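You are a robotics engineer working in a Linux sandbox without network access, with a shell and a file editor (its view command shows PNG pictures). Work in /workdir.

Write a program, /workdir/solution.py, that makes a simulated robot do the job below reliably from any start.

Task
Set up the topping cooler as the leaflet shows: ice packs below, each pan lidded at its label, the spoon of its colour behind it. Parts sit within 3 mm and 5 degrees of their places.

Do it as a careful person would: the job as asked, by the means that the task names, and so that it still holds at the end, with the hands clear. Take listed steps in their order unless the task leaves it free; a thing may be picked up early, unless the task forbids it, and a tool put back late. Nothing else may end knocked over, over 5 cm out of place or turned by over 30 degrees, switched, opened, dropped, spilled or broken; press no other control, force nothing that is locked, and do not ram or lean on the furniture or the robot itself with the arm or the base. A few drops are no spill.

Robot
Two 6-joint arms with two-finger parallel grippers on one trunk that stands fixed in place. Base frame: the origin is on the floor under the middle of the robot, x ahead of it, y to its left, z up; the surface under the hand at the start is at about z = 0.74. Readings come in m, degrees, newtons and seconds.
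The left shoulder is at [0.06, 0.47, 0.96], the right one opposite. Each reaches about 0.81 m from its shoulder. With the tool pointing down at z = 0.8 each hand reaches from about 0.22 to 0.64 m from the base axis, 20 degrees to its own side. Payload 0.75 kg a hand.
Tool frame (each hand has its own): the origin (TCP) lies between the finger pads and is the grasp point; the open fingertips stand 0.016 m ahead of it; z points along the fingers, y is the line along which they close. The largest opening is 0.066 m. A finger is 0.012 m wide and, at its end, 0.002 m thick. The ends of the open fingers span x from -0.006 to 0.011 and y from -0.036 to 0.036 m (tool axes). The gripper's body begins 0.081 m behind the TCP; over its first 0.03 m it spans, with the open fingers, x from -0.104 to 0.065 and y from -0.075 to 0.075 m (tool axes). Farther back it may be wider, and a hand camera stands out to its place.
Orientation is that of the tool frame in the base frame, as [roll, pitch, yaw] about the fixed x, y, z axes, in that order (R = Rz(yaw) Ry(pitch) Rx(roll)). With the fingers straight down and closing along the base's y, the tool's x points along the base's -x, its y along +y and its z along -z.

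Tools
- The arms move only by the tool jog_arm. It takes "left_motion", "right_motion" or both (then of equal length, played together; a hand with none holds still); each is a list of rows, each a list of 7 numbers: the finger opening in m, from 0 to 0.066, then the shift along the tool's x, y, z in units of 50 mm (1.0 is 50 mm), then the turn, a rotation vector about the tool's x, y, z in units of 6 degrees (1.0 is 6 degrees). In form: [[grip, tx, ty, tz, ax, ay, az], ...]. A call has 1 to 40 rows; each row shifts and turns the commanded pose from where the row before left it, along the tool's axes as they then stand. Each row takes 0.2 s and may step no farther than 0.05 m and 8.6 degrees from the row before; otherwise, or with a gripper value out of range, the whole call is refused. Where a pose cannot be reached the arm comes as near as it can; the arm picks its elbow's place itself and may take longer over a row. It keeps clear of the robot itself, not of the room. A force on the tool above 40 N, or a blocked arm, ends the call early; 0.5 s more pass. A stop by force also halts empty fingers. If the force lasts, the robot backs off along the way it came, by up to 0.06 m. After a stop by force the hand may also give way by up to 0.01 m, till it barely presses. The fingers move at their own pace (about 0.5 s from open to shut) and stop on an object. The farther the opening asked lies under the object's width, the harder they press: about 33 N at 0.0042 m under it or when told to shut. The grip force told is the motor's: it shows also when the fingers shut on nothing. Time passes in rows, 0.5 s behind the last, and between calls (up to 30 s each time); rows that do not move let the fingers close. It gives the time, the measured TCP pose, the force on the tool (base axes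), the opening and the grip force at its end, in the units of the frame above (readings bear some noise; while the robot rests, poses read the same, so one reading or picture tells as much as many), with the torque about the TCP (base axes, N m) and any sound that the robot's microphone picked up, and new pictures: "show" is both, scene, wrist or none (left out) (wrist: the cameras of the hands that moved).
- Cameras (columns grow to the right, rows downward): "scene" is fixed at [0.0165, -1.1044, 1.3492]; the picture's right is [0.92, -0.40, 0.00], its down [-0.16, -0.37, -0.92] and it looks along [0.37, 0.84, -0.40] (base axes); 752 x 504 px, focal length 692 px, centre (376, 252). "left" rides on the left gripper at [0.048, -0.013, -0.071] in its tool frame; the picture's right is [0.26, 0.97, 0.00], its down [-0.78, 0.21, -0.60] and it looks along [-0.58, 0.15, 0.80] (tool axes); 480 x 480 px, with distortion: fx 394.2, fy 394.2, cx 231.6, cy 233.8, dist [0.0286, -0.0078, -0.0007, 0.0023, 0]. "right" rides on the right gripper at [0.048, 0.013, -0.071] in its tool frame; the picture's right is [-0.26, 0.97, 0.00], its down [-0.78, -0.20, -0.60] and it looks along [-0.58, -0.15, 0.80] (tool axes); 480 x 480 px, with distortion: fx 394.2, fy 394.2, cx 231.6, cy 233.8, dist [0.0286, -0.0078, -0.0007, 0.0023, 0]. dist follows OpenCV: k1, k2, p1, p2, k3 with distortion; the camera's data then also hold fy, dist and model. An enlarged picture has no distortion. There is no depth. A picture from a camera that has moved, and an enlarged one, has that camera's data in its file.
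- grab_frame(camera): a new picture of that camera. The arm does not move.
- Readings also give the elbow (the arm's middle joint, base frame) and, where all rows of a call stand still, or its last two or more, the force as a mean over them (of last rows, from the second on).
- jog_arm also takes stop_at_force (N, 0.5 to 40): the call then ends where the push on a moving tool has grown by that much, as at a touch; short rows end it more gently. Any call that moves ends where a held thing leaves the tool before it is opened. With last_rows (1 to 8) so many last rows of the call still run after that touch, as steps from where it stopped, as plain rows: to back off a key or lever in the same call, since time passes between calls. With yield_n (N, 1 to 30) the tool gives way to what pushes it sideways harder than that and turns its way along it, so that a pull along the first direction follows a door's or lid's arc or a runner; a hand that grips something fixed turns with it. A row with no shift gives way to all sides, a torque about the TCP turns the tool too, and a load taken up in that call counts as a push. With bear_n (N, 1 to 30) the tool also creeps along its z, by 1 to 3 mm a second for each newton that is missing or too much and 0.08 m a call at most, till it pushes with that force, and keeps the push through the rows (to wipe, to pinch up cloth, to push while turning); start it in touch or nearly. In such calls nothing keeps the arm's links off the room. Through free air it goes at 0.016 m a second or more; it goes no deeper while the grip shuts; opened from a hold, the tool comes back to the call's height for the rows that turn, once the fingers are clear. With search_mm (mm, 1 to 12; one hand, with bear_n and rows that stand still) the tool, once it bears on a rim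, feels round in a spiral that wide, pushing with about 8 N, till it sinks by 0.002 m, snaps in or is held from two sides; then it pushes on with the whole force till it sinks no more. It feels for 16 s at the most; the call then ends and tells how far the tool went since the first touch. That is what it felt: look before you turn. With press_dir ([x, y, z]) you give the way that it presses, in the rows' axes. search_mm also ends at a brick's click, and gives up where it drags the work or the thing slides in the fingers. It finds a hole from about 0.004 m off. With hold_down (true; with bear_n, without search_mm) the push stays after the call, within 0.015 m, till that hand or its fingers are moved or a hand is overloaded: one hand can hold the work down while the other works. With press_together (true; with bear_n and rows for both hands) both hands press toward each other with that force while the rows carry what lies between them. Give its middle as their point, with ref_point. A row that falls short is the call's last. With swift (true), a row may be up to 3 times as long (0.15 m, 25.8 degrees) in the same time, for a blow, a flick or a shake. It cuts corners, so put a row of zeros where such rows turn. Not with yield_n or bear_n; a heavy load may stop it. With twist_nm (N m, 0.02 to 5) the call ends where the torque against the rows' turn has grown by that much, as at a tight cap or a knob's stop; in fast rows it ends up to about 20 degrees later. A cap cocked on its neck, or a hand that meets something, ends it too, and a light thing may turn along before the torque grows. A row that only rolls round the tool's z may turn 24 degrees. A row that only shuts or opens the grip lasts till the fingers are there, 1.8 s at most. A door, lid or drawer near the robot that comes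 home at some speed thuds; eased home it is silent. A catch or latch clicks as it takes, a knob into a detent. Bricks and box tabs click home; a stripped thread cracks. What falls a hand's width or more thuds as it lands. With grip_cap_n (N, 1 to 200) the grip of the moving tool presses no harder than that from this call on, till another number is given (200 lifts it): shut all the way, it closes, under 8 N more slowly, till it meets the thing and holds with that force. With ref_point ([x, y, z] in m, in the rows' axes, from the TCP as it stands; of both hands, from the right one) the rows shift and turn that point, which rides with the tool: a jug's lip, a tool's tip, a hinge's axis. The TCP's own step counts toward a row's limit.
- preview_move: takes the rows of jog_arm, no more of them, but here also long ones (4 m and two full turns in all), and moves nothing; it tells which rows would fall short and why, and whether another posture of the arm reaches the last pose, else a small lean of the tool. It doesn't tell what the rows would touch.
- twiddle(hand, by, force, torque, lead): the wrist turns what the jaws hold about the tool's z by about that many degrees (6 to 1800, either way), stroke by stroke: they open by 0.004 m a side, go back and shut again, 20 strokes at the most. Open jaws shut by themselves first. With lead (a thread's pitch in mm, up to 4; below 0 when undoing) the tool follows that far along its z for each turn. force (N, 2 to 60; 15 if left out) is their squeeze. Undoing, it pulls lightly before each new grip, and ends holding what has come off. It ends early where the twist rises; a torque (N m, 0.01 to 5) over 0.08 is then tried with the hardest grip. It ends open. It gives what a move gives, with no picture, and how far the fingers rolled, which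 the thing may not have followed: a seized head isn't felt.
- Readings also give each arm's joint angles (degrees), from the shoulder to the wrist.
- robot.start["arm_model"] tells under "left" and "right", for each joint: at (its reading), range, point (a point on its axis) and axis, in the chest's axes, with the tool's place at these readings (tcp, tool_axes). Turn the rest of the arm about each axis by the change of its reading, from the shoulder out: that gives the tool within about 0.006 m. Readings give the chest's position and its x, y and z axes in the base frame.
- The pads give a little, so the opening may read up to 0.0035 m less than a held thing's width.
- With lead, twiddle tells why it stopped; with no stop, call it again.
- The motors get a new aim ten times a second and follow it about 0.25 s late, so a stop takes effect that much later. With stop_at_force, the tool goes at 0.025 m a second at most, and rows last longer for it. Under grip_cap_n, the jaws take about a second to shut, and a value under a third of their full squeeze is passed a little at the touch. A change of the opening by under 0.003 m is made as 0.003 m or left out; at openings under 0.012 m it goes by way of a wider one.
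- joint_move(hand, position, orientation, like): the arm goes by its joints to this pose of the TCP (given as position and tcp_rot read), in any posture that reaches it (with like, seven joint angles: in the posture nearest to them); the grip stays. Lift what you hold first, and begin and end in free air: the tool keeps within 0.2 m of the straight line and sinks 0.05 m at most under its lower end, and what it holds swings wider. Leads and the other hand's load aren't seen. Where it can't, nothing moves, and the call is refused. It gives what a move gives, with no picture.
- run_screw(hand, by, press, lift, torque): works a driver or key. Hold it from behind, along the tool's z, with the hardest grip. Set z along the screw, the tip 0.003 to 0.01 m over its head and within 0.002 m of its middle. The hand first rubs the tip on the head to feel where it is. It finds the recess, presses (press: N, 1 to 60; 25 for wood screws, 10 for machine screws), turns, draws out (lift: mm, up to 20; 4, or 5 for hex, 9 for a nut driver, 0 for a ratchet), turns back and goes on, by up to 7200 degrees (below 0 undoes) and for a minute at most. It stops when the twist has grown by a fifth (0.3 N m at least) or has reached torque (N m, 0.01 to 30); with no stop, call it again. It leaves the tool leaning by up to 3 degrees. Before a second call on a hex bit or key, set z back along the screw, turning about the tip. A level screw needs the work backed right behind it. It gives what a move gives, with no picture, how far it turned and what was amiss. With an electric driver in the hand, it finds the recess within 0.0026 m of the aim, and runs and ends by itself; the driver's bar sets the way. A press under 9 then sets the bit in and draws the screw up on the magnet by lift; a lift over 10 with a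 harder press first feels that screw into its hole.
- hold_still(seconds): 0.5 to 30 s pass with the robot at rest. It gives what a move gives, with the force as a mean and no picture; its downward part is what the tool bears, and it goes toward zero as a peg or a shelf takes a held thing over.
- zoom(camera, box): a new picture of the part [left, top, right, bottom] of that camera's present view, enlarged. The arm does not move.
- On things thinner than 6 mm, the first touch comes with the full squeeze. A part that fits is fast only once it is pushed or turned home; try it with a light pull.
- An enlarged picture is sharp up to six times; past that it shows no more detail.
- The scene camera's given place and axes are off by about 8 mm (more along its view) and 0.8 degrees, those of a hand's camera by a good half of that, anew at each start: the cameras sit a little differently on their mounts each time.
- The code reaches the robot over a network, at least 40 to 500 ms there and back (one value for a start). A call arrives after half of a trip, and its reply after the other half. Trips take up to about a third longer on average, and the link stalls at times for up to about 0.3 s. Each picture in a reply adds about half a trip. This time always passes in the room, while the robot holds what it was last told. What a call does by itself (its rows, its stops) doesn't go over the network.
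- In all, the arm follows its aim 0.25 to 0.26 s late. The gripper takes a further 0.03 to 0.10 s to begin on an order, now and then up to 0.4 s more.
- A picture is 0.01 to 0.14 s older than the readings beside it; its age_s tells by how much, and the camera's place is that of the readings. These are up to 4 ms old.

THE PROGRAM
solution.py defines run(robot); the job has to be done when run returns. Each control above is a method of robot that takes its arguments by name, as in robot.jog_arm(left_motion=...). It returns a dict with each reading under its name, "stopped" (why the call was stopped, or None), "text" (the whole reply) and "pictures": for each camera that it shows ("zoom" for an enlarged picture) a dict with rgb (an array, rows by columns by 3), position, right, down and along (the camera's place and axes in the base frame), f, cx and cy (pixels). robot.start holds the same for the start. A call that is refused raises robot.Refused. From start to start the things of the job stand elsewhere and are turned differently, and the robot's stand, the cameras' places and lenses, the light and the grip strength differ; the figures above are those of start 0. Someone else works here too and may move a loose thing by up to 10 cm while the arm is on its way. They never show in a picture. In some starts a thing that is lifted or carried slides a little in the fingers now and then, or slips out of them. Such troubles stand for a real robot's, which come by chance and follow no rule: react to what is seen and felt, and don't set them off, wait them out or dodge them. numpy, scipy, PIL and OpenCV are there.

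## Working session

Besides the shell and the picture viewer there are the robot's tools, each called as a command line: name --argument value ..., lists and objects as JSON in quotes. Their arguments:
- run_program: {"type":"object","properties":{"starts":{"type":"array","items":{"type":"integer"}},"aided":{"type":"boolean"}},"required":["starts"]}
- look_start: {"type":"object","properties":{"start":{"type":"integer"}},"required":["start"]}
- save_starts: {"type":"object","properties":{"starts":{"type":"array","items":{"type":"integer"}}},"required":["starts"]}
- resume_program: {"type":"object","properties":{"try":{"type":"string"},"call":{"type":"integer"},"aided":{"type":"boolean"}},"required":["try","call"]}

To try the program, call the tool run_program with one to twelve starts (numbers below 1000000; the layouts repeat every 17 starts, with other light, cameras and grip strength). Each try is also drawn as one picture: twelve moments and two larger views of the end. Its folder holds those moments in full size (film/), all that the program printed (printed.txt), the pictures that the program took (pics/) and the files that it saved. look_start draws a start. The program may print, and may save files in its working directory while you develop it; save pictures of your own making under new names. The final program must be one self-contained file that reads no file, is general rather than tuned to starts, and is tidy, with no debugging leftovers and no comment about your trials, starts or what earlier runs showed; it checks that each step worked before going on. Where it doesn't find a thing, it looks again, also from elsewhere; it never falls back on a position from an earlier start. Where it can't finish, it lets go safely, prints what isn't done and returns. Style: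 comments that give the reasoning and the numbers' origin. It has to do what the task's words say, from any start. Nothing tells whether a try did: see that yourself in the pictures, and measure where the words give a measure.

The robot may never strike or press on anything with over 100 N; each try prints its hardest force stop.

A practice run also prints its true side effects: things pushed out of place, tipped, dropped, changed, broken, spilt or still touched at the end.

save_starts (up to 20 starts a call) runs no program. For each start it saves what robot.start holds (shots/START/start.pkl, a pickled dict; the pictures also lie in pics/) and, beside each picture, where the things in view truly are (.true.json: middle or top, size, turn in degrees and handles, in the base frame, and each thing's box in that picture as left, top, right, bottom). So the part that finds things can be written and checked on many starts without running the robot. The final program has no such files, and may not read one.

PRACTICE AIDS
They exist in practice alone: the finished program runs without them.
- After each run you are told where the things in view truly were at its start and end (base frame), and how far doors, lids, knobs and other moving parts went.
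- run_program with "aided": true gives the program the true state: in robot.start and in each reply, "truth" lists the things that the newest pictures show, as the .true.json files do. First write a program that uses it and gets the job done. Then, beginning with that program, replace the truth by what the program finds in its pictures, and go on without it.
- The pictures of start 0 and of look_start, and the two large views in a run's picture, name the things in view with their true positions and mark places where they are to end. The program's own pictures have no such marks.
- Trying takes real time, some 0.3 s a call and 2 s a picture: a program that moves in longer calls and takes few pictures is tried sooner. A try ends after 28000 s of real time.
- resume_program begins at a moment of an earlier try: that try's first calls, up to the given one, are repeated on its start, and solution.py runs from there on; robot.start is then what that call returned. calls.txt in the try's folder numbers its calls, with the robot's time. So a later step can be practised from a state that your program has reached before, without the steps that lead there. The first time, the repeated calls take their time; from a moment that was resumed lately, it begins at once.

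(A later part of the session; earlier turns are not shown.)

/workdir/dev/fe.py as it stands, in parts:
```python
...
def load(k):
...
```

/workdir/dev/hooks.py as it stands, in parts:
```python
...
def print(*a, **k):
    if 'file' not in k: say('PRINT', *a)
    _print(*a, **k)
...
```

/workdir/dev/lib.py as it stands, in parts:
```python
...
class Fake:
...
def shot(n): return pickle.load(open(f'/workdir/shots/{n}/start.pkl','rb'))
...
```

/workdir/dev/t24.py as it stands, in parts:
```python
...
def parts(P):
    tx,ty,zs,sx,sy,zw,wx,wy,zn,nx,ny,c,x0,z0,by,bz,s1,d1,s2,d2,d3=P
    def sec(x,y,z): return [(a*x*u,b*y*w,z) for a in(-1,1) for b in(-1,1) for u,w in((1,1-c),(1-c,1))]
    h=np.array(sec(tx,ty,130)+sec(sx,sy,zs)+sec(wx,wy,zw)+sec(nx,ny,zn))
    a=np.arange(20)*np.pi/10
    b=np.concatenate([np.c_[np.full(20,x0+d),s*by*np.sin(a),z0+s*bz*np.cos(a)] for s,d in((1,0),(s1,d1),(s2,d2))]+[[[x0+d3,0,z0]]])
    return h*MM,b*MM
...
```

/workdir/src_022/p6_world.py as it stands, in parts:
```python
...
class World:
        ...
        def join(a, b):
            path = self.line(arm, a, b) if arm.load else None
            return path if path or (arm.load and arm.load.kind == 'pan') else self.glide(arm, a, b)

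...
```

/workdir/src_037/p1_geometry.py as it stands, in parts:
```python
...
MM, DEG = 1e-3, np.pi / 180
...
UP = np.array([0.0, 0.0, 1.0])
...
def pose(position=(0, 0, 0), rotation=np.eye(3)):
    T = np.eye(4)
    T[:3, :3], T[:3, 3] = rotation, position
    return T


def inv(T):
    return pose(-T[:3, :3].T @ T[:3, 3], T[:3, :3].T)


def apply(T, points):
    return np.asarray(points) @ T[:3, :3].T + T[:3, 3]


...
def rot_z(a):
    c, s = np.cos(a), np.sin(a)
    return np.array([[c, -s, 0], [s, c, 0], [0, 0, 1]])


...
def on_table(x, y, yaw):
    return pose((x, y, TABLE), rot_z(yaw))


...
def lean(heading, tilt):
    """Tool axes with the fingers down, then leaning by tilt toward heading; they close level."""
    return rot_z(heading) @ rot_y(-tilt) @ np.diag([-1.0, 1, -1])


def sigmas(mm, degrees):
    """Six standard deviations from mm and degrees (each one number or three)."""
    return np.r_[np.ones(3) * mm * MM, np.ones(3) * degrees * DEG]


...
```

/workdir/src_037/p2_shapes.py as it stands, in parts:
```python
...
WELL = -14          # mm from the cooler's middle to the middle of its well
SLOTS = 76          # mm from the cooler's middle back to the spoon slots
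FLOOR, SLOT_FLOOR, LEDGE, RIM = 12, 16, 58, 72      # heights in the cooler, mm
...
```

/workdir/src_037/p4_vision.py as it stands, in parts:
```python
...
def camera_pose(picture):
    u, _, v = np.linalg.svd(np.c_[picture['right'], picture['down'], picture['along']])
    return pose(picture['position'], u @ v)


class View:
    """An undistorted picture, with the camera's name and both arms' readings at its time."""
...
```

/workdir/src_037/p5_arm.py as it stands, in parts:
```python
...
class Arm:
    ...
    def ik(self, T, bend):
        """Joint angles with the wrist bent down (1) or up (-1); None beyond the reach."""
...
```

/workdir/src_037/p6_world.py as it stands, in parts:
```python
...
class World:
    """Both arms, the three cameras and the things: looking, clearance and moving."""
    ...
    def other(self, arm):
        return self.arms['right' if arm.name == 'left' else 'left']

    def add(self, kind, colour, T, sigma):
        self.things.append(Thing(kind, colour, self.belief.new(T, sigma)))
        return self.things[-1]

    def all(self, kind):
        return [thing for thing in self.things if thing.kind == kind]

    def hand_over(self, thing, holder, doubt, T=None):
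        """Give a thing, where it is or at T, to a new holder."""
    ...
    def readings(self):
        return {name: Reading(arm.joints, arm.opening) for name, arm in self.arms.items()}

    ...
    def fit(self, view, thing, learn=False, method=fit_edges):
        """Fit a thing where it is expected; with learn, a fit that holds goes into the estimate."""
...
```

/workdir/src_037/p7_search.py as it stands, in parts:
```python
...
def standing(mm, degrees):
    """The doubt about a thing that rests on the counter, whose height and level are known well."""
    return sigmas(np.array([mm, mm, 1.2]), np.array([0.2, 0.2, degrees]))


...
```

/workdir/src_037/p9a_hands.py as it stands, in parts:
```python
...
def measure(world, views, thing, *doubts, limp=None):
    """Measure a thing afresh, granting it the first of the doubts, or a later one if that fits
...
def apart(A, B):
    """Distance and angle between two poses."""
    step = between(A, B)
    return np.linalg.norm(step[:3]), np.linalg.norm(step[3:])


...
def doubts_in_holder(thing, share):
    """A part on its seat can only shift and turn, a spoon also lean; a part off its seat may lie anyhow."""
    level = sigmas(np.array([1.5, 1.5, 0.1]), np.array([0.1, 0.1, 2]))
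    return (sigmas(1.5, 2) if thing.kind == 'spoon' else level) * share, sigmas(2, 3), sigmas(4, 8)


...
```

run_program --starts '[112,113,114,115,116,117,118,119,120,121,122,123]'

```text
start 112: the program ran to its end; ended at 1383 s after 739 calls; force stops 0; side effects: none; picture: runs/040_start112/film.png
truly, at the start (base frame, m): ice pack middle [0.357, 0.192, 0.75], turned -58.0 degrees; ice pack middle [0.557, 0.188, 0.75], turned -82.0 degrees; pan frame middle [0.753, 0.325, 0.746], turned -92.0 degrees; strawberry pan middle [0.492, -0.441, 0.77], turned 62.0 degrees; red topping spoon middle [0.491, 0.335, 0.81], turned -98.0 degrees; blueberry pan middle [0.44, -0.244, 0.77], turned -86.0 degrees; topping lid middle [0.625, -0.314, 0.753], turned -89.0 degrees; blue topping spoon middle [0.535, 0.329, 0.81], turned -98.0 degrees; chocolate chip pan middle [0.472, -0.343, 0.77], turned -90.0 degrees; topping lid middle [0.686, -0.417, 0.753], turned -115.0 degrees; brown topping spoon middle [0.446, 0.342, 0.81], turned -98.0 degrees; topping cooler middle [0.544, -0.03, 0.776], turned -90.0 degrees; spoon drying stand middle [0.487, 0.336, 0.765], turned -98.0 degrees; black waffle grid middle [0.52, -0.75, 0.749], turned -90.0 degrees
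truly, at the end (base frame, m): pan frame middle [0.53, -0.03, 0.804], turned -90.0 degrees; strawberry pan middle [0.53, 0.049, 0.806], turned -90.0 degrees; topping lid middle [0.531, -0.108, 0.843], turned -89.0 degrees; red topping spoon middle [0.622, 0.05, 0.821], turned -90.0 degrees; blueberry pan middle [0.53, -0.03, 0.806], turned 90.0 degrees; topping lid middle [0.53, -0.03, 0.843], turned -90.0 degrees; blue topping spoon middle [0.622, -0.029, 0.821], turned -90.0 degrees; chocolate chip pan middle [0.531, -0.108, 0.806], turned -90.0 degrees; topping lid middle [0.531, 0.049, 0.843], turned -90.0 degrees; brown topping spoon middle [0.622, -0.109, 0.821], turned -90.0 degrees; spoon drying stand middle [0.485, 0.336, 0.765], turned -98.0 degrees
the lid is not where it was; trying again

start 113: the program ran to its end; ended at 1749 s after 969 calls; force stops 0; side effects: none; picture: runs/040_start113/film.png
truly, at the start (base frame, m): ice pack middle [0.439, 0.238, 0.75], turned -60.0 degrees; ice pack middle [0.551, 0.265, 0.75], turned -84.0 degrees; pan frame middle [0.734, 0.376, 0.746], turned -12.0 degrees; strawberry pan middle [0.484, -0.396, 0.77], turned -55.0 degrees; topping lid middle [0.611, -0.191, 0.753], turned -85.0 degrees; red topping spoon middle [0.467, 0.421, 0.81], turned -97.0 degrees; blueberry pan middle [0.468, -0.198, 0.77], turned -86.0 degrees; topping lid middle [0.628, -0.276, 0.753], turned -83.0 degrees; blue topping spoon middle [0.512, 0.416, 0.81], turned -97.0 degrees; chocolate chip pan middle [0.489, -0.281, 0.77], turned -86.0 degrees; topping lid middle [0.638, -0.42, 0.753], turned 112.0 degrees; brown topping spoon middle [0.423, 0.426, 0.81], turned -97.0 degrees; spoon drying stand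 middle [0.463, 0.421, 0.765], turned -97.0 degrees
truly, at the end (base frame, m): pan frame middle [0.516, 0.031, 0.804], turned 90.0 degrees; strawberry pan middle [0.517, 0.11, 0.806], turned -91.0 degrees; topping lid middle [0.516, -0.049, 0.843], turned -91.0 degrees; red topping spoon middle [0.609, 0.107, 0.821], turned -91.0 degrees; blueberry pan middle [0.517, 0.031, 0.806], turned -90.0 degrees; topping lid middle [0.516, 0.031, 0.843], turned 90.0 degrees; blue topping spoon middle [0.608, 0.03, 0.821], turned -91.0 degrees; chocolate chip pan middle [0.515, -0.049, 0.806], turned -91.0 degrees; topping lid middle [0.517, 0.11, 0.843], turned -91.0 degrees; brown topping spoon middle [0.608, -0.049, 0.821], turned -91.0 degrees; spoon drying stand middle [0.462, 0.421, 0.765], turned -97.0 degrees
the ice pack is not where it was; trying again
the left arm was stopped (row 22 (row 22: the arm can't take that pose from this posture; short by 0.008 m and 1.0 degrees)); trying again

start 114: the program ran to its end; ended at 1388 s after 843 calls; force stops 0; side effects: none; picture: runs/040_start114/film.png
truly, at the start (base frame, m): ice pack middle [0.388, 0.263, 0.75], turned -68.0 degrees; ice pack middle [0.498, 0.347, 0.75], turned -76.0 degrees; pan frame middle [0.764, 0.446, 0.746], turned 76.0 degrees; strawberry pan middle [0.424, -0.28, 0.77], turned -115.0 degrees; topping lid middle [0.618, -0.069, 0.753], turned 88.0 degrees; red topping spoon middle [0.453, 0.514, 0.81], turned -69.0 degrees; blueberry pan middle [0.402, -0.082, 0.77], turned -111.0 degrees; topping lid middle [0.633, -0.159, 0.753], turned -100.0 degrees; blue topping spoon middle [0.495, 0.53, 0.81], turned -69.0 degrees; chocolate chip pan middle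 [0.495, -0.177, 0.77], turned -90.0 degrees; topping lid middle [0.746, -0.284, 0.753], turned -120.0 degrees; brown topping spoon middle [0.411, 0.498, 0.81], turned -69.0 degrees; topping cooler middle [0.544, 0.12, 0.776], turned -90.0 degrees
truly, at the end (base frame, m): pan frame middle [0.53, 0.121, 0.804], turned 90.0 degrees; strawberry pan middle [0.53, 0.2, 0.806], turned -90.0 degrees; topping lid middle [0.528, 0.04, 0.843], turned 90.0 degrees; red topping spoon middle [0.622, 0.199, 0.821], turned -90.0 degrees; blueberry pan middle [0.529, 0.121, 0.806], turned -90.0 degrees; topping lid middle [0.53, 0.12, 0.843], turned -90.0 degrees; blue topping spoon middle [0.622, 0.12, 0.821], turned -90.0 degrees; chocolate chip pan middle [0.529, 0.041, 0.806], turned -90.0 degrees; topping lid middle [0.529, 0.2, 0.843], turned -90.0 degrees; brown topping spoon middle [0.622, 0.042, 0.821], turned -90.0 degrees; spoon drying stand middle [0.447, 0.512, 0.765], turned -69.0 degrees
the brown pan is not where it was; trying again

start 115: the program ran to its end; ended at 1266 s after 727 calls; force stops 0; side effects: none; picture: runs/040_start115/film.png
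truly, at the start (base frame, m): ice pack middle [0.417, 0.304, 0.75], turned -50.0 degrees; ice pack middle [0.546, 0.302, 0.75], turned -77.0 degrees; pan frame middle [0.745, 0.328, 0.746], turned 105.0 degrees; strawberry pan middle [0.522, -0.307, 0.77], turned -96.0 degrees; topping lid middle [0.631, -0.136, 0.753], turned -76.0 degrees; red topping spoon middle [0.538, 0.479, 0.81], turned -56.0 degrees; blueberry pan middle [0.453, -0.137, 0.77], turned -105.0 degrees; topping lid middle [0.64, -0.227, 0.753], turned -90.0 degrees; blue topping spoon middle [0.576, 0.504, 0.81], turned -56.0 degrees; chocolate chip pan middle [0.495, -0.227, 0.77], turned -90.0 degrees; topping lid middle [0.685, -0.367, 0.753], turned -147.0 degrees; brown topping spoon middle [0.501, 0.454, 0.81], turned -56.0 degrees; spoon drying stand middle [0.535, 0.477, 0.765], turned -56.0 degrees; topping cooler middle [0.544, 0.07, 0.776], turned -90.0 degrees
truly, at the end (base frame, m): pan frame middle [0.508, 0.088, 0.804], turned 75.0 degrees; strawberry pan middle [0.529, 0.164, 0.806], turned -105.0 degrees; topping lid middle [0.488, 0.011, 0.843], turned -105.0 degrees; red topping spoon middle [0.618, 0.14, 0.821], turned -105.0 degrees; blueberry pan middle [0.509, 0.088, 0.806], turned -105.0 degrees; topping lid middle [0.51, 0.088, 0.843], turned -105.0 degrees; blue topping spoon middle [0.597, 0.064, 0.821], turned -106.0 degrees; chocolate chip pan middle [0.488, 0.01, 0.806], turned -105.0 degrees; topping lid middle [0.529, 0.165, 0.843], turned -105.0 degrees; brown topping spoon middle [0.577, -0.013, 0.821], turned -105.0 degrees
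the ice pack is not where it was; trying again

start 116: the program ran to its end; ended at 1757 s after 953 calls; force stops 0; side effects: none; picture: runs/040_start116/film.png
truly, at the start (base frame, m): ice pack middle [0.364, 0.153, 0.75], turned -120.0 degrees; ice pack middle [0.537, 0.242, 0.75], turned -95.0 degrees; pan frame middle [0.739, 0.349, 0.746], turned 115.0 degrees; strawberry pan middle [0.369, -0.381, 0.77], turned -143.0 degrees; topping lid middle [0.633, -0.237, 0.753], turned -101.0 degrees; red topping spoon middle [0.483, 0.378, 0.81], turned -124.0 degrees; blueberry pan middle [0.424, -0.239, 0.77], turned -93.0 degrees; topping lid middle [0.633, -0.336, 0.753], turned -97.0 degrees; blue topping spoon middle [0.521, 0.353, 0.81], turned -124.0 degrees; chocolate chip pan middle [0.502, -0.329, 0.77], turned -93.0 degrees; topping lid middle [0.573, -0.459, 0.753], turned -87.0 degrees; brown topping spoon middle [0.446, 0.404, 0.81], turned -124.0 degrees; spoon drying stand middle [0.48, 0.381, 0.765], turned -124.0 degrees
truly, at the end (base frame, m): pan frame middle [0.529, -0.03, 0.804], turned 90.0 degrees; strawberry pan middle [0.531, 0.049, 0.806], turned 90.0 degrees; topping lid middle [0.531, 0.05, 0.843], turned -90.0 degrees; red topping spoon middle [0.622, 0.048, 0.821], turned -90.0 degrees; blueberry pan middle [0.53, -0.03, 0.806], turned -90.0 degrees; topping lid middle [0.53, -0.03, 0.843], turned -90.0 degrees; blue topping spoon middle [0.622, -0.03, 0.821], turned -90.0 degrees; chocolate chip pan middle [0.529, -0.11, 0.806], turned -90.0 degrees; topping lid middle [0.53, -0.11, 0.843], turned 90.0 degrees; brown topping spoon middle [0.622, -0.108, 0.821], turned -90.0 degrees; spoon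 drying stand middle [0.479, 0.38, 0.765], turned -124.0 degrees
the ice pack is not where it was; trying again
the lid is not where it was; trying again

start 117: the program ran to its end; ended at 2030 s after 994 calls; force stops 1, the hardest at 44 N; side effects: none; picture: runs/040_start117/film.png
truly, at the start (base frame, m): ice pack middle [0.374, 0.29, 0.75], turned -120.0 degrees; ice pack middle [0.485, 0.332, 0.75], turned -107.0 degrees; pan frame middle [0.774, 0.5, 0.746], turned -54.0 degrees; strawberry pan middle [0.352, -0.266, 0.77], turned 105.0 degrees; topping lid middle [0.649, -0.082, 0.753], turned -67.0 degrees; red topping spoon middle [0.484, 0.484, 0.81], turned -77.0 degrees; blueberry pan middle [0.436, -0.07, 0.77], turned -103.0 degrees; topping lid middle [0.664, -0.179, 0.753], turned -90.0 degrees; blue topping spoon middle [0.528, 0.494, 0.81], turned -77.0 degrees; chocolate chip pan middle [0.494, -0.201, 0.77], turned -81.0 degrees; topping lid middle [0.638, -0.307, 0.753], turned 156.0 degrees; brown topping spoon middle [0.441, 0.473, 0.81], turned -77.0 degrees; topping cooler middle [0.544, 0.12, 0.776], turned -90.0 degrees
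truly, at the end (base frame, m): pan frame middle [0.531, 0.12, 0.804], turned -90.0 degrees; strawberry pan middle [0.53, 0.198, 0.806], turned 90.0 degrees; topping lid middle [0.532, 0.12, 0.843], turned 90.0 degrees; red topping spoon middle [0.622, 0.199, 0.821], turned -90.0 degrees; blueberry pan middle [0.531, 0.119, 0.806], turned -90.0 degrees; topping lid middle [0.53, 0.198, 0.843], turned -90.0 degrees; blue topping spoon middle [0.622, 0.119, 0.821], turned -90.0 degrees; chocolate chip pan middle [0.532, 0.04, 0.806], turned 90.0 degrees; topping lid middle [0.532, 0.04, 0.843], turned 90.0 degrees; brown topping spoon middle [0.622, 0.042, 0.821], turned -90.0 degrees; spoon drying stand middle [0.48, 0.483, 0.765], turned -77.0 degrees
the lid has slipped out of the fingers; trying again
the lid has slipped out of the fingers; trying again
something is in the way of the left hand; trying again
the left arm was stopped (stopped in row 2 (left hand): the force on the tool passed its limit at 44 N (the readings are from after the stop); the commanded pose is now the measured one); trying again

start 118: the program ran to its end; ended at 2375 s after 1554 calls; force stops 0; side effects: none; picture: runs/040_start118/film.png
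truly, at the start (base frame, m): ice pack middle [0.346, 0.156, 0.75], turned -109.0 degrees; ice pack middle [0.496, 0.196, 0.75], turned -65.0 degrees; pan frame middle [0.756, 0.268, 0.746], turned 155.0 degrees; strawberry pan middle [0.392, -0.456, 0.77], turned 145.0 degrees; topping lid middle [0.633, -0.221, 0.753], turned -76.0 degrees; red topping spoon middle [0.466, 0.349, 0.81], turned -96.0 degrees; blueberry pan middle [0.442, -0.225, 0.77], turned -103.0 degrees; topping lid middle [0.64, -0.327, 0.753], turned -90.0 degrees; blue topping spoon middle [0.51, 0.345, 0.81], turned -96.0 degrees; chocolate chip pan middle [0.471, -0.33, 0.77], turned -84.0 degrees; topping lid middle [0.538, -0.484, 0.753], turned -70.0 degrees; brown topping spoon middle [0.421, 0.354, 0.81], turned -96.0 degrees; topping cooler middle [0.544, -0.03, 0.776], turned -90.0 degrees; spoon drying stand middle [0.461, 0.35, 0.765], turned -96.0 degrees
truly, at the end (base frame, m): pan frame middle [0.527, -0.034, 0.804], turned 89.0 degrees; strawberry pan middle [0.527, 0.046, 0.806], turned -91.0 degrees; topping lid middle [0.526, -0.035, 0.843], turned -91.0 degrees; red topping spoon middle [0.618, 0.045, 0.821], turned -89.0 degrees; blueberry pan middle [0.526, -0.035, 0.806], turned -91.0 degrees; topping lid middle [0.528, 0.045, 0.843], turned -91.0 degrees; blue topping spoon middle [0.618, -0.034, 0.821], turned -90.0 degrees; chocolate chip pan middle [0.525, -0.113, 0.806], turned -90.0 degrees; topping lid middle [0.525, -0.113, 0.843], turned -90.0 degrees; brown topping spoon middle [0.618, -0.114, 0.821], turned -90.0 degrees; spoon drying stand middle [0.459, 0.351, 0.765], turned -96.0 degrees
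something is in the way of the left hand; trying again
something is in the way of the right hand; trying again
something is in the way of the right hand; trying again
something is in the way of the left hand; trying again
something is in the way of the left hand; trying again

start 119: the program ran to its end; ended at 1356 s after 710 calls; force stops 0; side effects: none; picture: runs/040_start119/film.png
truly, at the start (base frame, m): ice pack middle [0.413, 0.289, 0.75], turned -115.0 degrees; ice pack middle [0.524, 0.303, 0.75], turned -101.0 degrees; pan frame middle [0.727, 0.374, 0.746], turned -99.0 degrees; strawberry pan middle [0.412, -0.36, 0.77], turned -116.0 degrees; topping lid middle [0.616, -0.142, 0.753], turned -77.0 degrees; red topping spoon middle [0.543, 0.416, 0.81], turned -86.0 degrees; blueberry pan middle [0.478, -0.114, 0.77], turned -81.0 degrees; topping lid middle [0.631, -0.239, 0.753], turned -89.0 degrees; blue topping spoon middle [0.588, 0.419, 0.81], turned -86.0 degrees; chocolate chip pan middle [0.408, -0.22, 0.77], turned -97.0 degrees; topping lid middle [0.576, -0.335, 0.753], turned -87.0 degrees; brown topping spoon middle [0.498, 0.413, 0.81], turned -86.0 degrees; topping cooler middle [0.544, 0.07, 0.776], turned -90.0 degrees
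truly, at the end (base frame, m): pan frame middle [0.509, 0.087, 0.804], turned -105.0 degrees; strawberry pan middle [0.529, 0.163, 0.806], turned -105.0 degrees; topping lid middle [0.508, 0.087, 0.843], turned -105.0 degrees; red topping spoon middle [0.618, 0.138, 0.821], turned -105.0 degrees; blueberry pan middle [0.509, 0.087, 0.806], turned -105.0 degrees; topping lid middle [0.529, 0.163, 0.843], turned 75.0 degrees; blue topping spoon middle [0.598, 0.063, 0.821], turned -105.0 degrees; chocolate chip pan middle [0.488, 0.01, 0.806], turned -105.0 degrees; topping lid middle [0.487, 0.01, 0.843], turned -105.0 degrees; brown topping spoon middle [0.577, -0.012, 0.821], turned -106.0 degrees; spoon drying stand middle [0.536, 0.416, 0.765], turned -86.0 degrees

start 120: the program ran to its end; ended at 1771 s after 1112 calls; force stops 0; side effects: none; picture: runs/040_start120/film.png
truly, at the start (base frame, m): ice pack middle [0.362, 0.096, 0.75], turned 37.0 degrees; ice pack middle [0.483, 0.197, 0.75], turned -103.0 degrees; pan frame middle [0.763, 0.309, 0.746], turned 44.0 degrees; strawberry pan middle [0.473, -0.423, 0.77], turned -73.0 degrees; topping lid middle [0.633, -0.228, 0.753], turned -88.0 degrees; red topping spoon middle [0.458, 0.324, 0.81], turned -104.0 degrees; blueberry pan middle [0.5, -0.212, 0.77], turned -92.0 degrees; topping lid middle [0.641, -0.336, 0.753], turned -92.0 degrees; blue topping spoon middle [0.501, 0.313, 0.81], turned -104.0 degrees; chocolate chip pan middle [0.477, -0.319, 0.77], turned -89.0 degrees; topping lid middle [0.751, -0.422, 0.753], turned -89.0 degrees; brown topping spoon middle [0.414, 0.335, 0.81], turned -104.0 degrees; topping cooler middle [0.544, -0.03, 0.776],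 turned -90.0 degrees; spoon drying stand middle [0.453, 0.325, 0.765], turned -104.0 degrees
truly, at the end (base frame, m): pan frame middle [0.529, -0.029, 0.804], turned -90.0 degrees; strawberry pan middle [0.53, 0.05, 0.806], turned 90.0 degrees; topping lid middle [0.529, -0.108, 0.843], turned -90.0 degrees; red topping spoon middle [0.622, 0.048, 0.821], turned -89.0 degrees; blueberry pan middle [0.531, -0.028, 0.806], turned -90.0 degrees; topping lid middle [0.531, -0.027, 0.843], turned -90.0 degrees; blue topping spoon middle [0.622, -0.031, 0.821], turned -86.0 degrees; chocolate chip pan middle [0.53, -0.108, 0.806], turned -90.0 degrees; topping lid middle [0.53, 0.05, 0.843], turned -90.0 degrees; brown topping spoon middle [0.622, -0.11, 0.821], turned -90.0 degrees; spoon drying stand middle [0.453, 0.325, 0.765], turned -104.0 degrees
the frame is not where it was; trying again
something is in the way of the right hand; trying again
something is in the way of the right hand; trying again
the right arm was stopped (row 22 (row 22: the arm is stretched; short by 0.014 m and 6.0 degrees)); trying again

start 121: the program ran to its end; ended at 1195 s after 712 calls; force stops 0; side effects: none; picture: runs/040_start121/film.png
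truly, at the start (base frame, m): ice pack middle [0.425, 0.281, 0.75], turned -107.0 degrees; ice pack middle [0.537, 0.322, 0.75], turned -119.0 degrees; pan frame middle [0.772, 0.393, 0.746], turned -6.0 degrees; strawberry pan middle [0.51, -0.355, 0.77], turned -89.0 degrees; topping lid middle [0.582, -0.131, 0.753], turned -116.0 degrees; red topping spoon middle [0.413, 0.44, 0.81], turned -86.0 degrees; blueberry pan middle [0.379, -0.051, 0.77], turned -88.0 degrees; topping lid middle [0.716, -0.238, 0.753], turned -88.0 degrees; blue topping spoon middle [0.458, 0.443, 0.81], turned -86.0 degrees; chocolate chip pan middle [0.406, -0.177, 0.77], turned -117.0 degrees; topping lid middle [0.652, -0.35, 0.753], turned -118.0 degrees; brown topping spoon middle [0.368, 0.436, 0.81], turned -86.0 degrees; topping cooler middle [0.544, 0.07, 0.776], turned -90.0 degrees; spoon drying stand middle [0.409, 0.439, 0.765], turned -86.0 degrees
truly, at the end (base frame, m): pan frame middle [0.52, 0.059, 0.804], turned -82.0 degrees; strawberry pan middle [0.509, 0.138, 0.806], turned -81.0 degrees; topping lid middle [0.531, -0.02, 0.843], turned -82.0 degrees; red topping spoon middle [0.599, 0.15, 0.821], turned -82.0 degrees; blueberry pan middle [0.519, 0.059, 0.806], turned -82.0 degrees; topping lid middle [0.508, 0.137, 0.843], turned 99.0 degrees; blue topping spoon middle [0.611, 0.073, 0.821], turned -82.0 degrees; chocolate chip pan middle [0.531, -0.02, 0.806], turned -82.0 degrees; topping lid middle [0.52, 0.059, 0.843], turned -82.0 degrees; brown topping spoon middle [0.623, -0.005, 0.821], turned -81.0 degrees; spoon drying stand middle [0.407, 0.439, 0.765], turned -86.0 degrees

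start 122: the program ran to its end; ended at 1699 s after 853 calls; force stops 0; side effects: none; picture: runs/040_start122/film.png
truly, at the start (base frame, m): ice pack middle [0.485, 0.28, 0.75], turned -107.0 degrees; ice pack middle [0.606, 0.285, 0.75], turned -109.0 degrees; pan frame middle [0.778, 0.402, 0.746], turned 83.0 degrees; strawberry pan middle [0.487, -0.325, 0.77], turned -109.0 degrees; topping lid middle [0.665, -0.133, 0.753], turned -77.0 degrees; red topping spoon middle [0.509, 0.443, 0.81], turned -124.0 degrees; blueberry pan middle [0.528, -0.13, 0.77], turned -84.0 degrees; topping lid middle [0.69, -0.227, 0.753], turned -90.0 degrees; blue topping spoon middle [0.546, 0.418, 0.81], turned -124.0 degrees; chocolate chip pan middle [0.555, -0.227, 0.77], turned -96.0 degrees; topping lid middle [0.764, -0.345, 0.753], turned -95.0 degrees; brown topping spoon middle [0.472, 0.469, 0.81], turned -124.0 degrees; topping cooler middle [0.594, 0.07, 0.776], turned -90.0 degrees
truly, at the end (base frame, m): pan frame middle [0.545, 0.086, 0.804], turned 71.0 degrees; strawberry pan middle [0.572, 0.161, 0.806], turned -109.0 degrees; topping lid middle [0.519, 0.011, 0.843], turned 71.0 degrees; red topping spoon middle [0.658, 0.129, 0.821], turned -109.0 degrees; blueberry pan middle [0.546, 0.086, 0.806], turned 71.0 degrees; topping lid middle [0.546, 0.087, 0.843], turned 71.0 degrees; blue topping spoon middle [0.633, 0.056, 0.821], turned -109.0 degrees; chocolate chip pan middle [0.519, 0.012, 0.806], turned 71.0 degrees; topping lid middle [0.572, 0.161, 0.843], turned 70.0 degrees; brown topping spoon middle [0.606, -0.019, 0.821], turned -109.0 degrees; spoon drying stand middle [0.503, 0.445, 0.765], turned -124.0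 degrees
the ice pack does not show in the fingers; trying again
the ice pack does not show in the fingers; trying again
the ice pack is not where it was; trying again
the lid is not where it was; trying again

start 123: the program ran to its end; ended at 1119 s after 690 calls; force stops 0; side effects: none; picture: runs/040_start123/film.png
truly, at the start (base frame, m): ice pack middle [0.35, 0.244, 0.75], turned -14.0 degrees; ice pack middle [0.54, 0.345, 0.75], turned -68.0 degrees; pan frame middle [0.717, 0.484, 0.746], turned 98.0 degrees; strawberry pan middle [0.471, -0.262, 0.77], turned -87.0 degrees; red topping spoon middle [0.429, 0.478, 0.81], turned -103.0 degrees; blueberry pan middle [0.376, -0.073, 0.77], turned -112.0 degrees; topping lid middle [0.64, -0.176, 0.753], turned -87.0 degrees; blue topping spoon middle [0.473, 0.467, 0.81], turned -103.0 degrees; chocolate chip pan middle [0.512, -0.144, 0.77], turned -92.0 degrees; topping lid middle [0.7, -0.295, 0.753], turned -56.0 degrees; brown topping spoon middle [0.385, 0.488, 0.81], turned -103.0 degrees; topping cooler middle [0.544, 0.12, 0.776], turned -90.0 degrees; spoon drying stand middle [0.425, 0.479, 0.765], turned -103.0 degrees
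truly, at the end (base frame, m): pan frame middle [0.53, 0.121, 0.804], turned 90.0 degrees; strawberry pan middle [0.531, 0.199, 0.806], turned -90.0 degrees; topping lid middle [0.53, 0.041, 0.843], turned -90.0 degrees; red topping spoon middle [0.622, 0.199, 0.821], turned -90.0 degrees; blueberry pan middle [0.53, 0.12, 0.806], turned -90.0 degrees; topping lid middle [0.531, 0.12, 0.843], turned -90.0 degrees; blue topping spoon middle [0.622, 0.119, 0.821], turned -90.0 degrees; chocolate chip pan middle [0.53, 0.041, 0.806], turned -90.0 degrees; topping lid middle [0.53, 0.199, 0.843], turned 90.0 degrees; brown topping spoon middle [0.622, 0.041, 0.821], turned -90.0 degrees; spoon drying stand middle [0.425, 0.478, 0.765], turned -103.0 degrees
```

```bash
cd /workdir/dev; cat > chk40.py <<'E'
import numpy as np
from scipy.optimize import least_squares
# frame, pans r b br, lids r b br, spoons r b br: x y yaw (mm, degrees); the cooler if it was not drawn nearer
D={112:"530 -30 -90 530 49 -90 530 -30 90 531 -108 -90 531 49 -90 530 -30 -90 531 -108 -89 622 50 -90 622 -29 -90 622 -109 -90",
113:"516 31 90 517 110 -91 517 31 -90 515 -49 -91 517 110 -91 516 31 90 516 -49 -91 609 107 -91 608 30 -91 608 -49 -91",
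114:"530 121 90 530 200 -90 529 121 -90 529 41 -90 529 200 -90 530 120 -90 528 40 90 622 199 -90 622 120 -90 622 42 -90",
115:"508 88 75 529 164 -105 509 88 -105 488 10 -105 529 165 -105 510 88 -105 488 11 -105 618 140 -105 597 64 -106 577 -13 -105",
116:"529 -30 90 531 49 90 530 -30 -90 529 -110 -90 531 50 -90 530 -30 -90 530 -110 90 622 48 -90 622 -30 -90 622 -108 -90",
117:"531 120 -90 530 198 90 531 119 -90 532 40 90 530 198 -90 532 120 90 532 40 90 622 199 -90 622 119 -90 622 42 -90",
118:"527 -34 89 527 46 -91 526 -35 -91 525 -113 -90 528 45 -91 526 -35 -91 525 -113 -90 618 45 -89 618 -34 -90 618 -114 -90",
119:"509 87 -105 529 163 -105 509 87 -105 488 10 -105 529 163 75 508 87 -105 487 10 -105 618 138 -105 598 63 -105 577 -12 -106",
120:"529 -29 -90 530 50 90 531 -28 -90 530 -108 -90 530 50 -90 531 -27 -90 529 -108 -90 622 48 -89 622 -31 -86 622 -110 -90",
121:"520 59 -82 509 138 -81 519 59 -82 531 -20 -82 508 137 99 520 59 -82 531 -20 -82 599 150 -82 611 73 -82 623 -5 -81",
122:"545 86 71 572 161 -109 546 86 71 519 12 71 572 161 70 546 87 71 519 11 71 658 129 -109 633 56 -109 606 -19 -109",
123:"530 121 90 531 199 -90 530 120 -90 530 41 -90 530 199 90 531 120 -90 530 41 -90 622 199 -90 622 119 -90 622 41 -90"}
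still={112:-30,114:120,116:-30,117:120,120:-30,123:120}
N='frame panR panB panBr lidR lidB lidBr spR spB spBr'.split()
P=np.array([(-14,0)]+[(-14,y) for y in (79,0,-79)]*2+[(76,y) for y in (79,0,-79)],float)
def local(p,c):
    a=np.radians(c[2]);return (p-c[:2])@np.array([[np.cos(a),-np.sin(a)],[np.sin(a),np.cos(a)]])
for s,t in D.items():
    A=np.array(t.split(),float).reshape(10,3);Q=P+np.r_[np.zeros(7),np.full(3,2.1)][:,None]*(1,0)
    w=np.array([1,.5,.5,.5,.3,.3,.3,1,1,1])[:,None]
    c=least_squares(lambda c:((local(A[:,:2],c)-Q)*w).ravel(),[*A[0,:2],(A[0,2]+180)%180-90]).x
    out=f'{s} cooler~({c[0]:.1f},{c[1]:.1f},{c[2]:.1f})'
    for name,k in [('fitted',c)]+([('as at start',np.array([544,still[s],0.]))] if s in still else []):
        e=np.linalg.norm(local(A[:,:2],k)-P,axis=1);a=abs((A[:,2]-k[2])%180-90)
        out+=f' | {name}: {N[e.argmax()]} {e.max():.1f} mm, non-spoon {e[:7].max():.1f}, {a.max():.1f} deg'
    print(out)
E
python3 chk40.py; python3 - <<'E'
import cv2,numpy as np
ims=[cv2.imread(f'/workdir/runs/040_start{s}/film.png')[600:1000,20:620] for s in range(112,124)]
cv2.imwrite('/workdir/dev/ends40.png',np.vstack([np.hstack(ims[i:i+3]) for i in range(0,12,3)]))
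E
ls /workdir/runs/040_start120/film | tr '\n' ' '
```

```text
112 cooler~(544.0,-29.6,0.2) | fitted: spR 2.2 mm, non-spoon 1.2, 0.8 deg | as at start: spR 2.2 mm, non-spoon 1.4, 1.0 deg
113 cooler~(530.2,30.4,-0.6) | fitted: spBr 2.7 mm, non-spoon 0.9, 0.6 deg
114 cooler~(543.8,120.6,-0.2) | fitted: spBr 2.5 mm, non-spoon 2.3, 0.2 deg | as at start: lidBr 2.2 mm, non-spoon 2.2, 0.0 deg
115 cooler~(521.9,84.0,-15.0) | fitted: spBr 2.4 mm, non-spoon 1.7, 1.0 deg
116 cooler~(543.8,-30.0,-0.1) | fitted: spBr 2.6 mm, non-spoon 1.5, 0.1 deg | as at start: spR 2.2 mm, non-spoon 1.4, 0.0 deg
117 cooler~(544.4,119.7,0.2) | fitted: spR 2.0 mm, non-spoon 1.7, 0.2 deg | as at start: panBr 2.2 mm, non-spoon 2.2, 0.0 deg
118 cooler~(540.2,-34.1,-0.2) | fitted: spBr 2.2 mm, non-spoon 1.6, 1.2 deg
119 cooler~(522.3,83.3,-15.1) | fitted: spR 2.4 mm, non-spoon 1.3, 0.9 deg
120 cooler~(543.8,-29.7,-0.5) | fitted: spBr 3.0 mm, non-spoon 2.9, 4.5 deg | as at start: lidB 3.2 mm, non-spoon 3.2, 4.0 deg
121 cooler~(533.7,61.0,8.6) | fitted: spBr 2.4 mm, non-spoon 1.3, 0.6 deg
122 cooler~(558.6,81.4,-19.4) | fitted: spB 2.7 mm, non-spoon 1.1, 0.6 deg
123 cooler~(544.0,120.2,-0.2) | fitted: spBr 2.3 mm, non-spoon 1.0, 0.2 deg | as at start: spB 2.2 mm, non-spoon 1.0, 0.0 deg
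00_0s.png 01_32s.png 02_108s.png 03_193s.png 04_267s.png 05_388s.png 06_636s.png 07_885s.png 08_1095s.png 09_1278s.png 10_1576s.png 11_1771s.png 
```

View /workdir/dev/ends40.png

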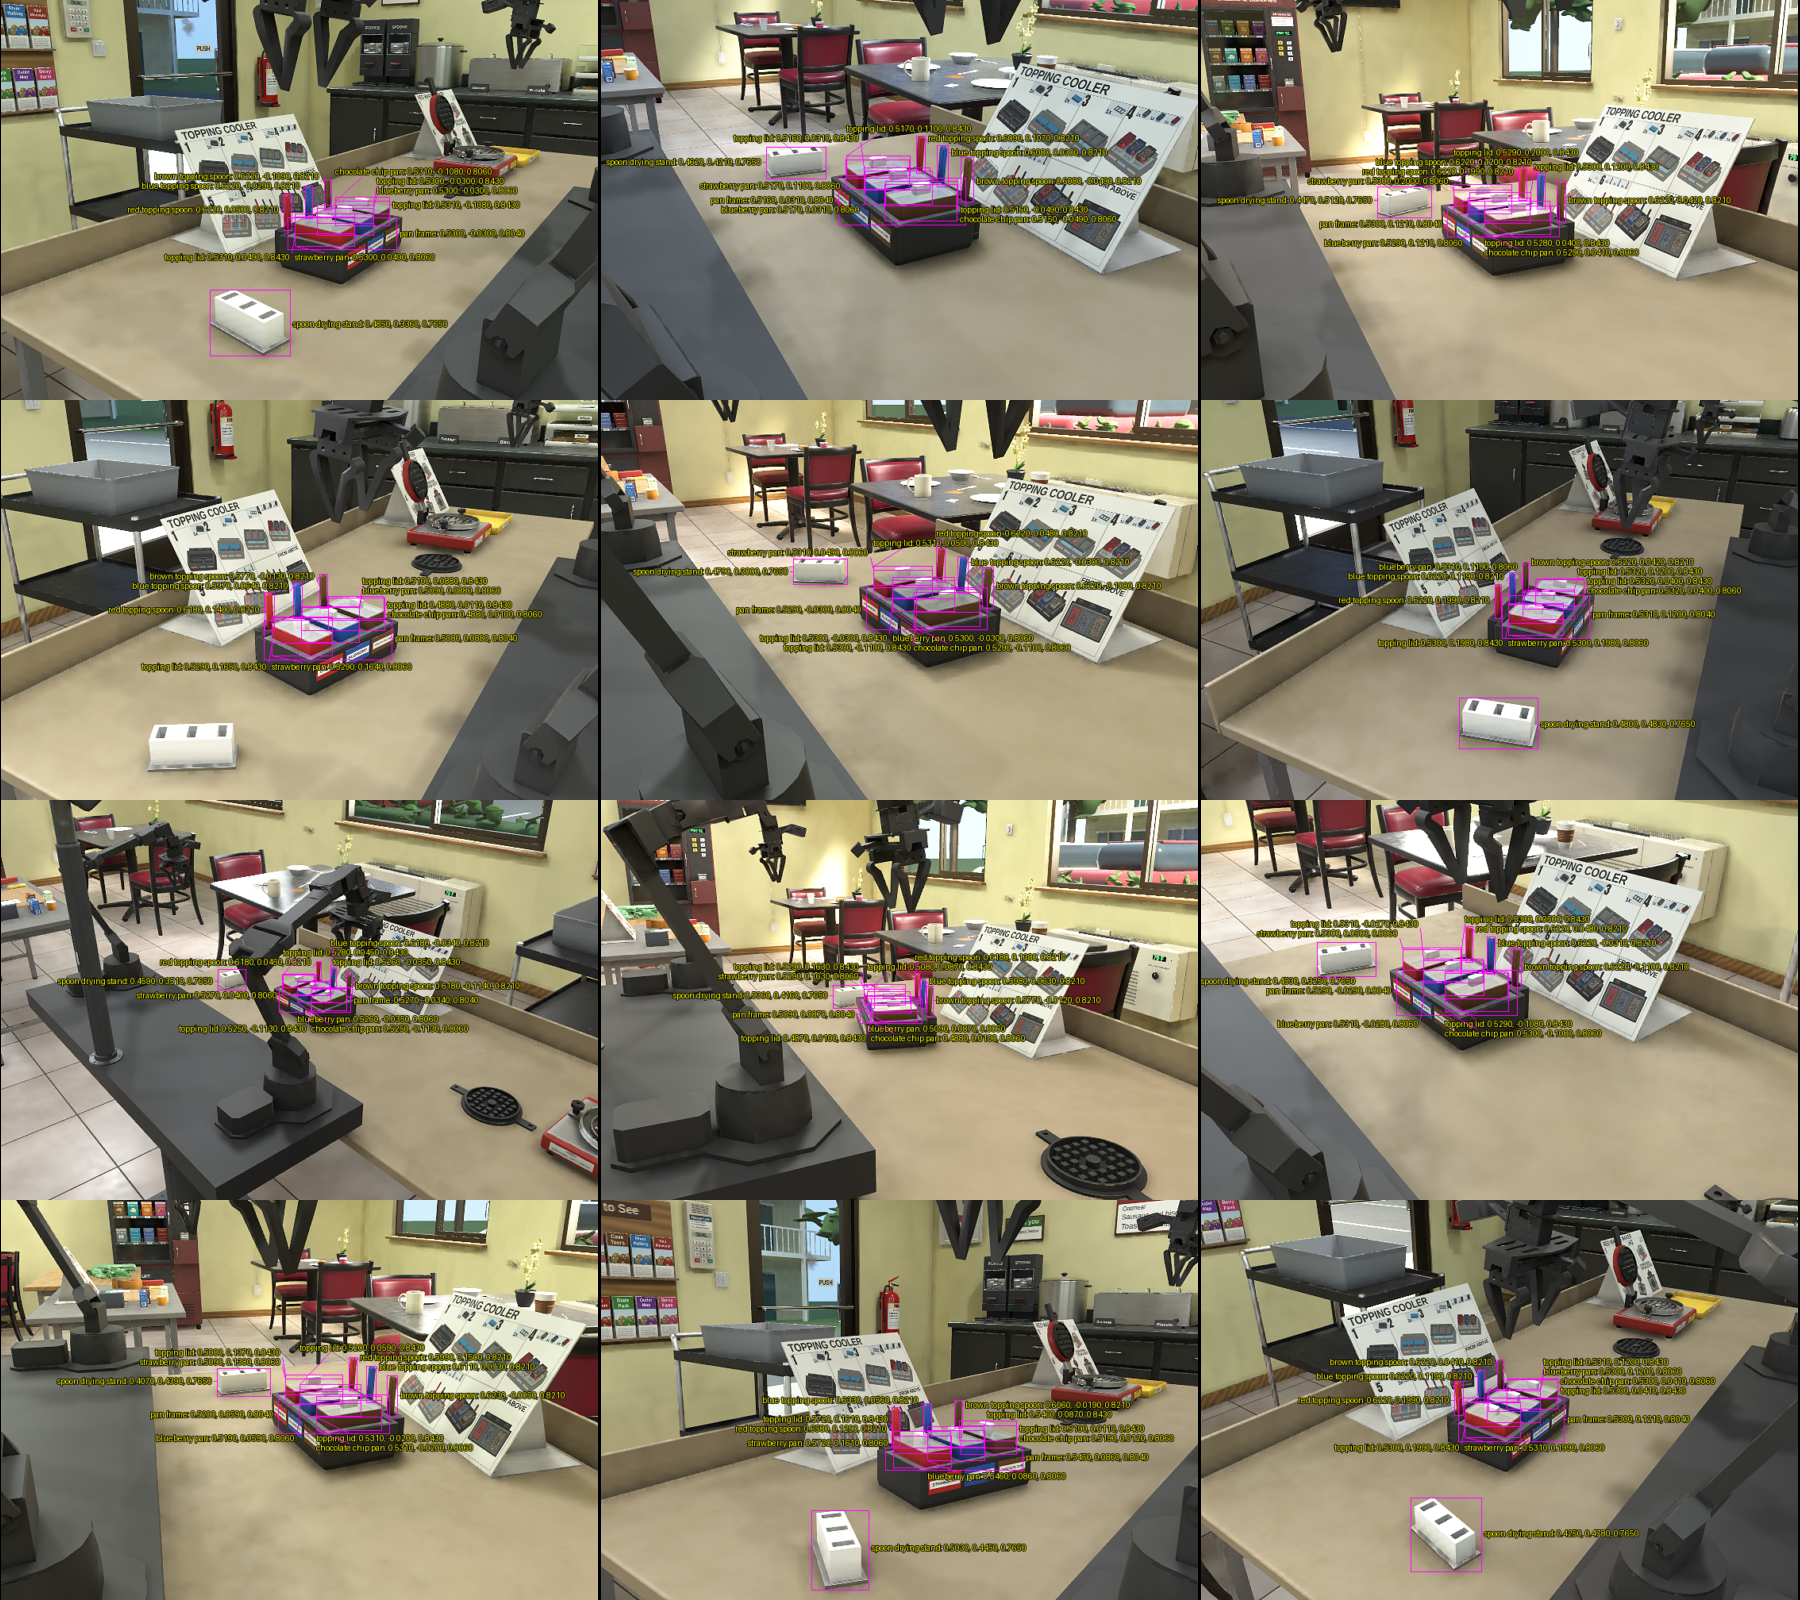

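```bash
cd /workdir/dev; cat > after.py <<'E'
"""measures the parts against the cooler in a finished try's pictures from above (no calibration needed)"""
import os
os.environ['OMP_NUM_THREADS']=os.environ['OPENBLAS_NUM_THREADS']='1'
import lib
from lib import *
from multiprocessing import Pool
cv2.setNumThreads(1)
SEATS=[('ice pack',(WELL,-58,FLOOR),90),('ice pack',(WELL,58,FLOOR),90),('frame',(WELL,0,LEDGE),90)]+[(k,(x,y,z),0) for k,x,z in (('pan',WELL,LEDGE-22),('lid',WELL,LEDGE+32),('spoon',SLOTS,SLOT_FLOOR)) for y in (-79,0,79)]
def pics(folder,C):
    for f in sorted(glob.glob(folder+'/pics/*_[lr]*.json'),key=lambda f:int(os.path.basename(f).split('_')[0])):
        p=json.load(open(f));n,cam=os.path.basename(f)[:-5].split('_')
        q=apply(inv(camera_pose(p)),apply(C,UP*RIM*MM))
        if int(n)>100 and abs(q[2]-0.28)<0.025 and np.linalg.norm(q[:2])<0.075 and p['position'][2]>1.0:
            p['rgb']=cv2.imread(f[:-4]+'png')[...,::-1].copy();yield int(n),cam,p
def look(p,cam,C,count):
    W=World(Fake(S0));arm=W.arms[cam];arm.joints=arm.ik(camera_pose(p)@inv(arm.given_mount),1);arm.opening=0.05
    o=W.other(arm);o.joints=o.ik(pose((0.35,0.6*o.side,1.05),lean(0,0)),1)
    v=View(p,cam,W.readings());c=W.add('cooler',None,C,standing(1,.3));parts=[]
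    for k,xyz,yaw in SEATS[:count]:
        seat=pose(np.array(xyz)*MM,rot_z(yaw*DEG));t=W.add(k,'red' if k in('pan','spoon') else None,C@seat,sigmas(1,1));W.hand_over(t,c,sigmas(.1,.1));parts.append((t,seat))
    f=W.fit(v,c,True,fit_widely)
    if not f or f.support<0.4: return None
    v.depth=None;W.fit(v,c,True);out=[]
    for t,seat in parts[::-1]:
        ok=measure(W,[v],t,doubts_in_holder(t,1)[0]);T=inv(c.pose())@t.pose()
        out.append(((apply(T,t.shape.middle)-apply(seat,t.shape.middle))[:2]/MM,apart(seat,T)[1]/DEG) if ok else None)
    return out[::-1]
S0=shot(0)
def show(o): return ' '.join('-' if x is None else f'({x[0][0]:.1f},{x[0][1]:.1f};{x[1]:.1f})' for x in o)
def ice(a):
    run,s,c=a;C=on_table(c[0]*MM,c[1]*MM,c[2]*DEG);res=[]
    for n,cam,p in itertools.islice(pics(f'/workdir/runs/{run}_start{s}',C),7):
        o=look(p,cam,C,3)
        if o and all(x is not None for x in o): return f'{s} picture {n} with the frame in: {show(o)}'
    return f'{s} none'
COOLERS={112:(544,-30,0),113:(530,30,-.6),114:(544,120,0),115:(522,84,-15),116:(544,-30,0),117:(544,120,0),118:(540,-34,0),119:(522,83,-15),120:(544,-30,0),121:(534,61,8.6),122:(559,81,-19.4),123:(544,120,0)}
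if __name__=='__main__':
    with Pool(2) as P:
        for s in P.imap(ice,[('040',s,c) for s,c in COOLERS.items()]): print(s,flush=True)
    C=on_table(.544,-.03,0)
    for n,cam,p in pics('/workdir/runs/040_start120',C):
        o=look(p,cam,C,9);print(n,cam[0],o and show(o[2:]))
E
timeout 560 python3 after.py 2>&1 | cut -c1-170; cat ../runs/040_start120/printed.txt | cut -c1-100
```

```text
112 picture 213 with the frame in: (-0.2,-0.8;1.0) (-1.0,0.9;0.1) (0.2,-0.6;0.2)
113 none
114 picture 325 with the frame in: (-0.3,0.8;0.0) (-1.3,0.0;0.5) (0.3,1.1;0.1)
115 picture 268 with the frame in: (-1.1,1.1;0.0) (0.1,-0.2;0.1) (-0.3,0.1;0.4)
116 picture 242 with the frame in: (0.4,0.0;0.5) (0.2,-0.0;0.0) (-0.6,0.1;0.3)
117 picture 205 with the frame in: (-0.7,1.8;0.1) (0.1,1.0;0.2) (-0.3,0.5;0.4)
118 none
119 picture 223 with the frame in: (-0.3,-0.0;0.1) (0.6,1.9;0.2) (-0.5,0.7;0.0)
120 none
121 none
122 none
123 picture 178 with the frame in: (-0.7,1.0;0.5) (0.7,0.0;0.2) (-0.1,-0.8;0.1)
103 r (-0.7,-1.0;0.1) - - - - - -
159 r (2.7,-1.0;0.1) - - - - - -
201 l (-0.9,3.3;0.0) - - - - - -
217 l (-1.0,3.3;0.0) - - - - - -
229 r (-0.7,-1.0;0.1) - - - - - -
298 l (-1.1,-0.2;0.2) (-0.0,-3.2;0.6) - - - - -
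334 r (-0.9,1.6;0.3) - - - - - -
397 r (-0.9,-0.7;0.1) - - (0.0,2.9;0.1) - - -
455 l (-2.5,0.1;0.0) (0.0,1.1;0.0) - - - - -
493 r (-1.0,-0.7;0.1) - - (0.7,0.3;0.0) (-1.0,-1.7;0.3) - -
530 r (-0.6,1.1;0.0) - - (0.0,1.8;0.0) (-1.0,1.4;0.0) - -
580 r (-0.6,1.1;0.0) - - (0.0,1.8;0.0) (-1.1,1.4;0.0) (-0.7,0.0;0.1) -
656 l (-0.6,1.1;0.1) (0.0,0.7;0.1) - - (-1.4,1.8;0.1) (-1.2,0.6;0.1) (-1.3,-5.5;0.1)
707 l (-0.6,1.2;0.1) (0.0,0.9;0.1) - (-0.0,-0.6;0.4) (-1.7,2.1;0.2) (-1.6,0.8;0.1) (-1.6,-5.9;0.5)
746 l (-2.0,0.7;0.2) (3.8,1.0;0.2) - - (-4.7,0.3;0.1) (-3.2,0.1;0.3) -
820 r (-0.4,1.1;0.1) (-0.5,0.9;0.2) (-0.0,0.4;0.0) (0.1,1.5;0.3) (-1.3,1.4;0.0) (-1.2,0.0;0.1) (-0.4,0.7;0.1)
957 r (-0.3,1.0;0.1) (-0.4,0.8;0.1) (0.7,1.1;0.2) (0.2,1.5;0.3) (-1.2,1.5;0.2) (0.7,2.3;0.2) (-0.5,1.0;1.0)
1007 r (-0.4,1.1;0.1) (-0.4,0.9;0.0) (0.7,1.0;0.3) (0.2,1.5;0.4) (-1.2,1.4;0.0) (0.7,2.3;0.1) (-0.1,0.7;0.1)
1068 r (-0.3,1.1;0.1) (-0.4,0.8;0.1) (0.7,1.1;0.2) (0.2,1.5;0.3) (-1.2,1.4;0.1) (0.7,2.4;0.0) (-0.2,0.9;0.7)
1163 r (-0.3,1.1;0.1) (-0.4,0.9;0.0) (0.8,1.0;0.3) (0.2,1.5;0.4) (-1.1,1.5;0.1) (0.7,2.3;0.1) -
the frame is not where it was; trying again
something is in the way of the right hand; trying again
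something is in the way of the right hand; trying again
the right arm was stopped (row 22 (row 22: the arm is stretched; short by 0.014 m and 6.0 degrees));
```

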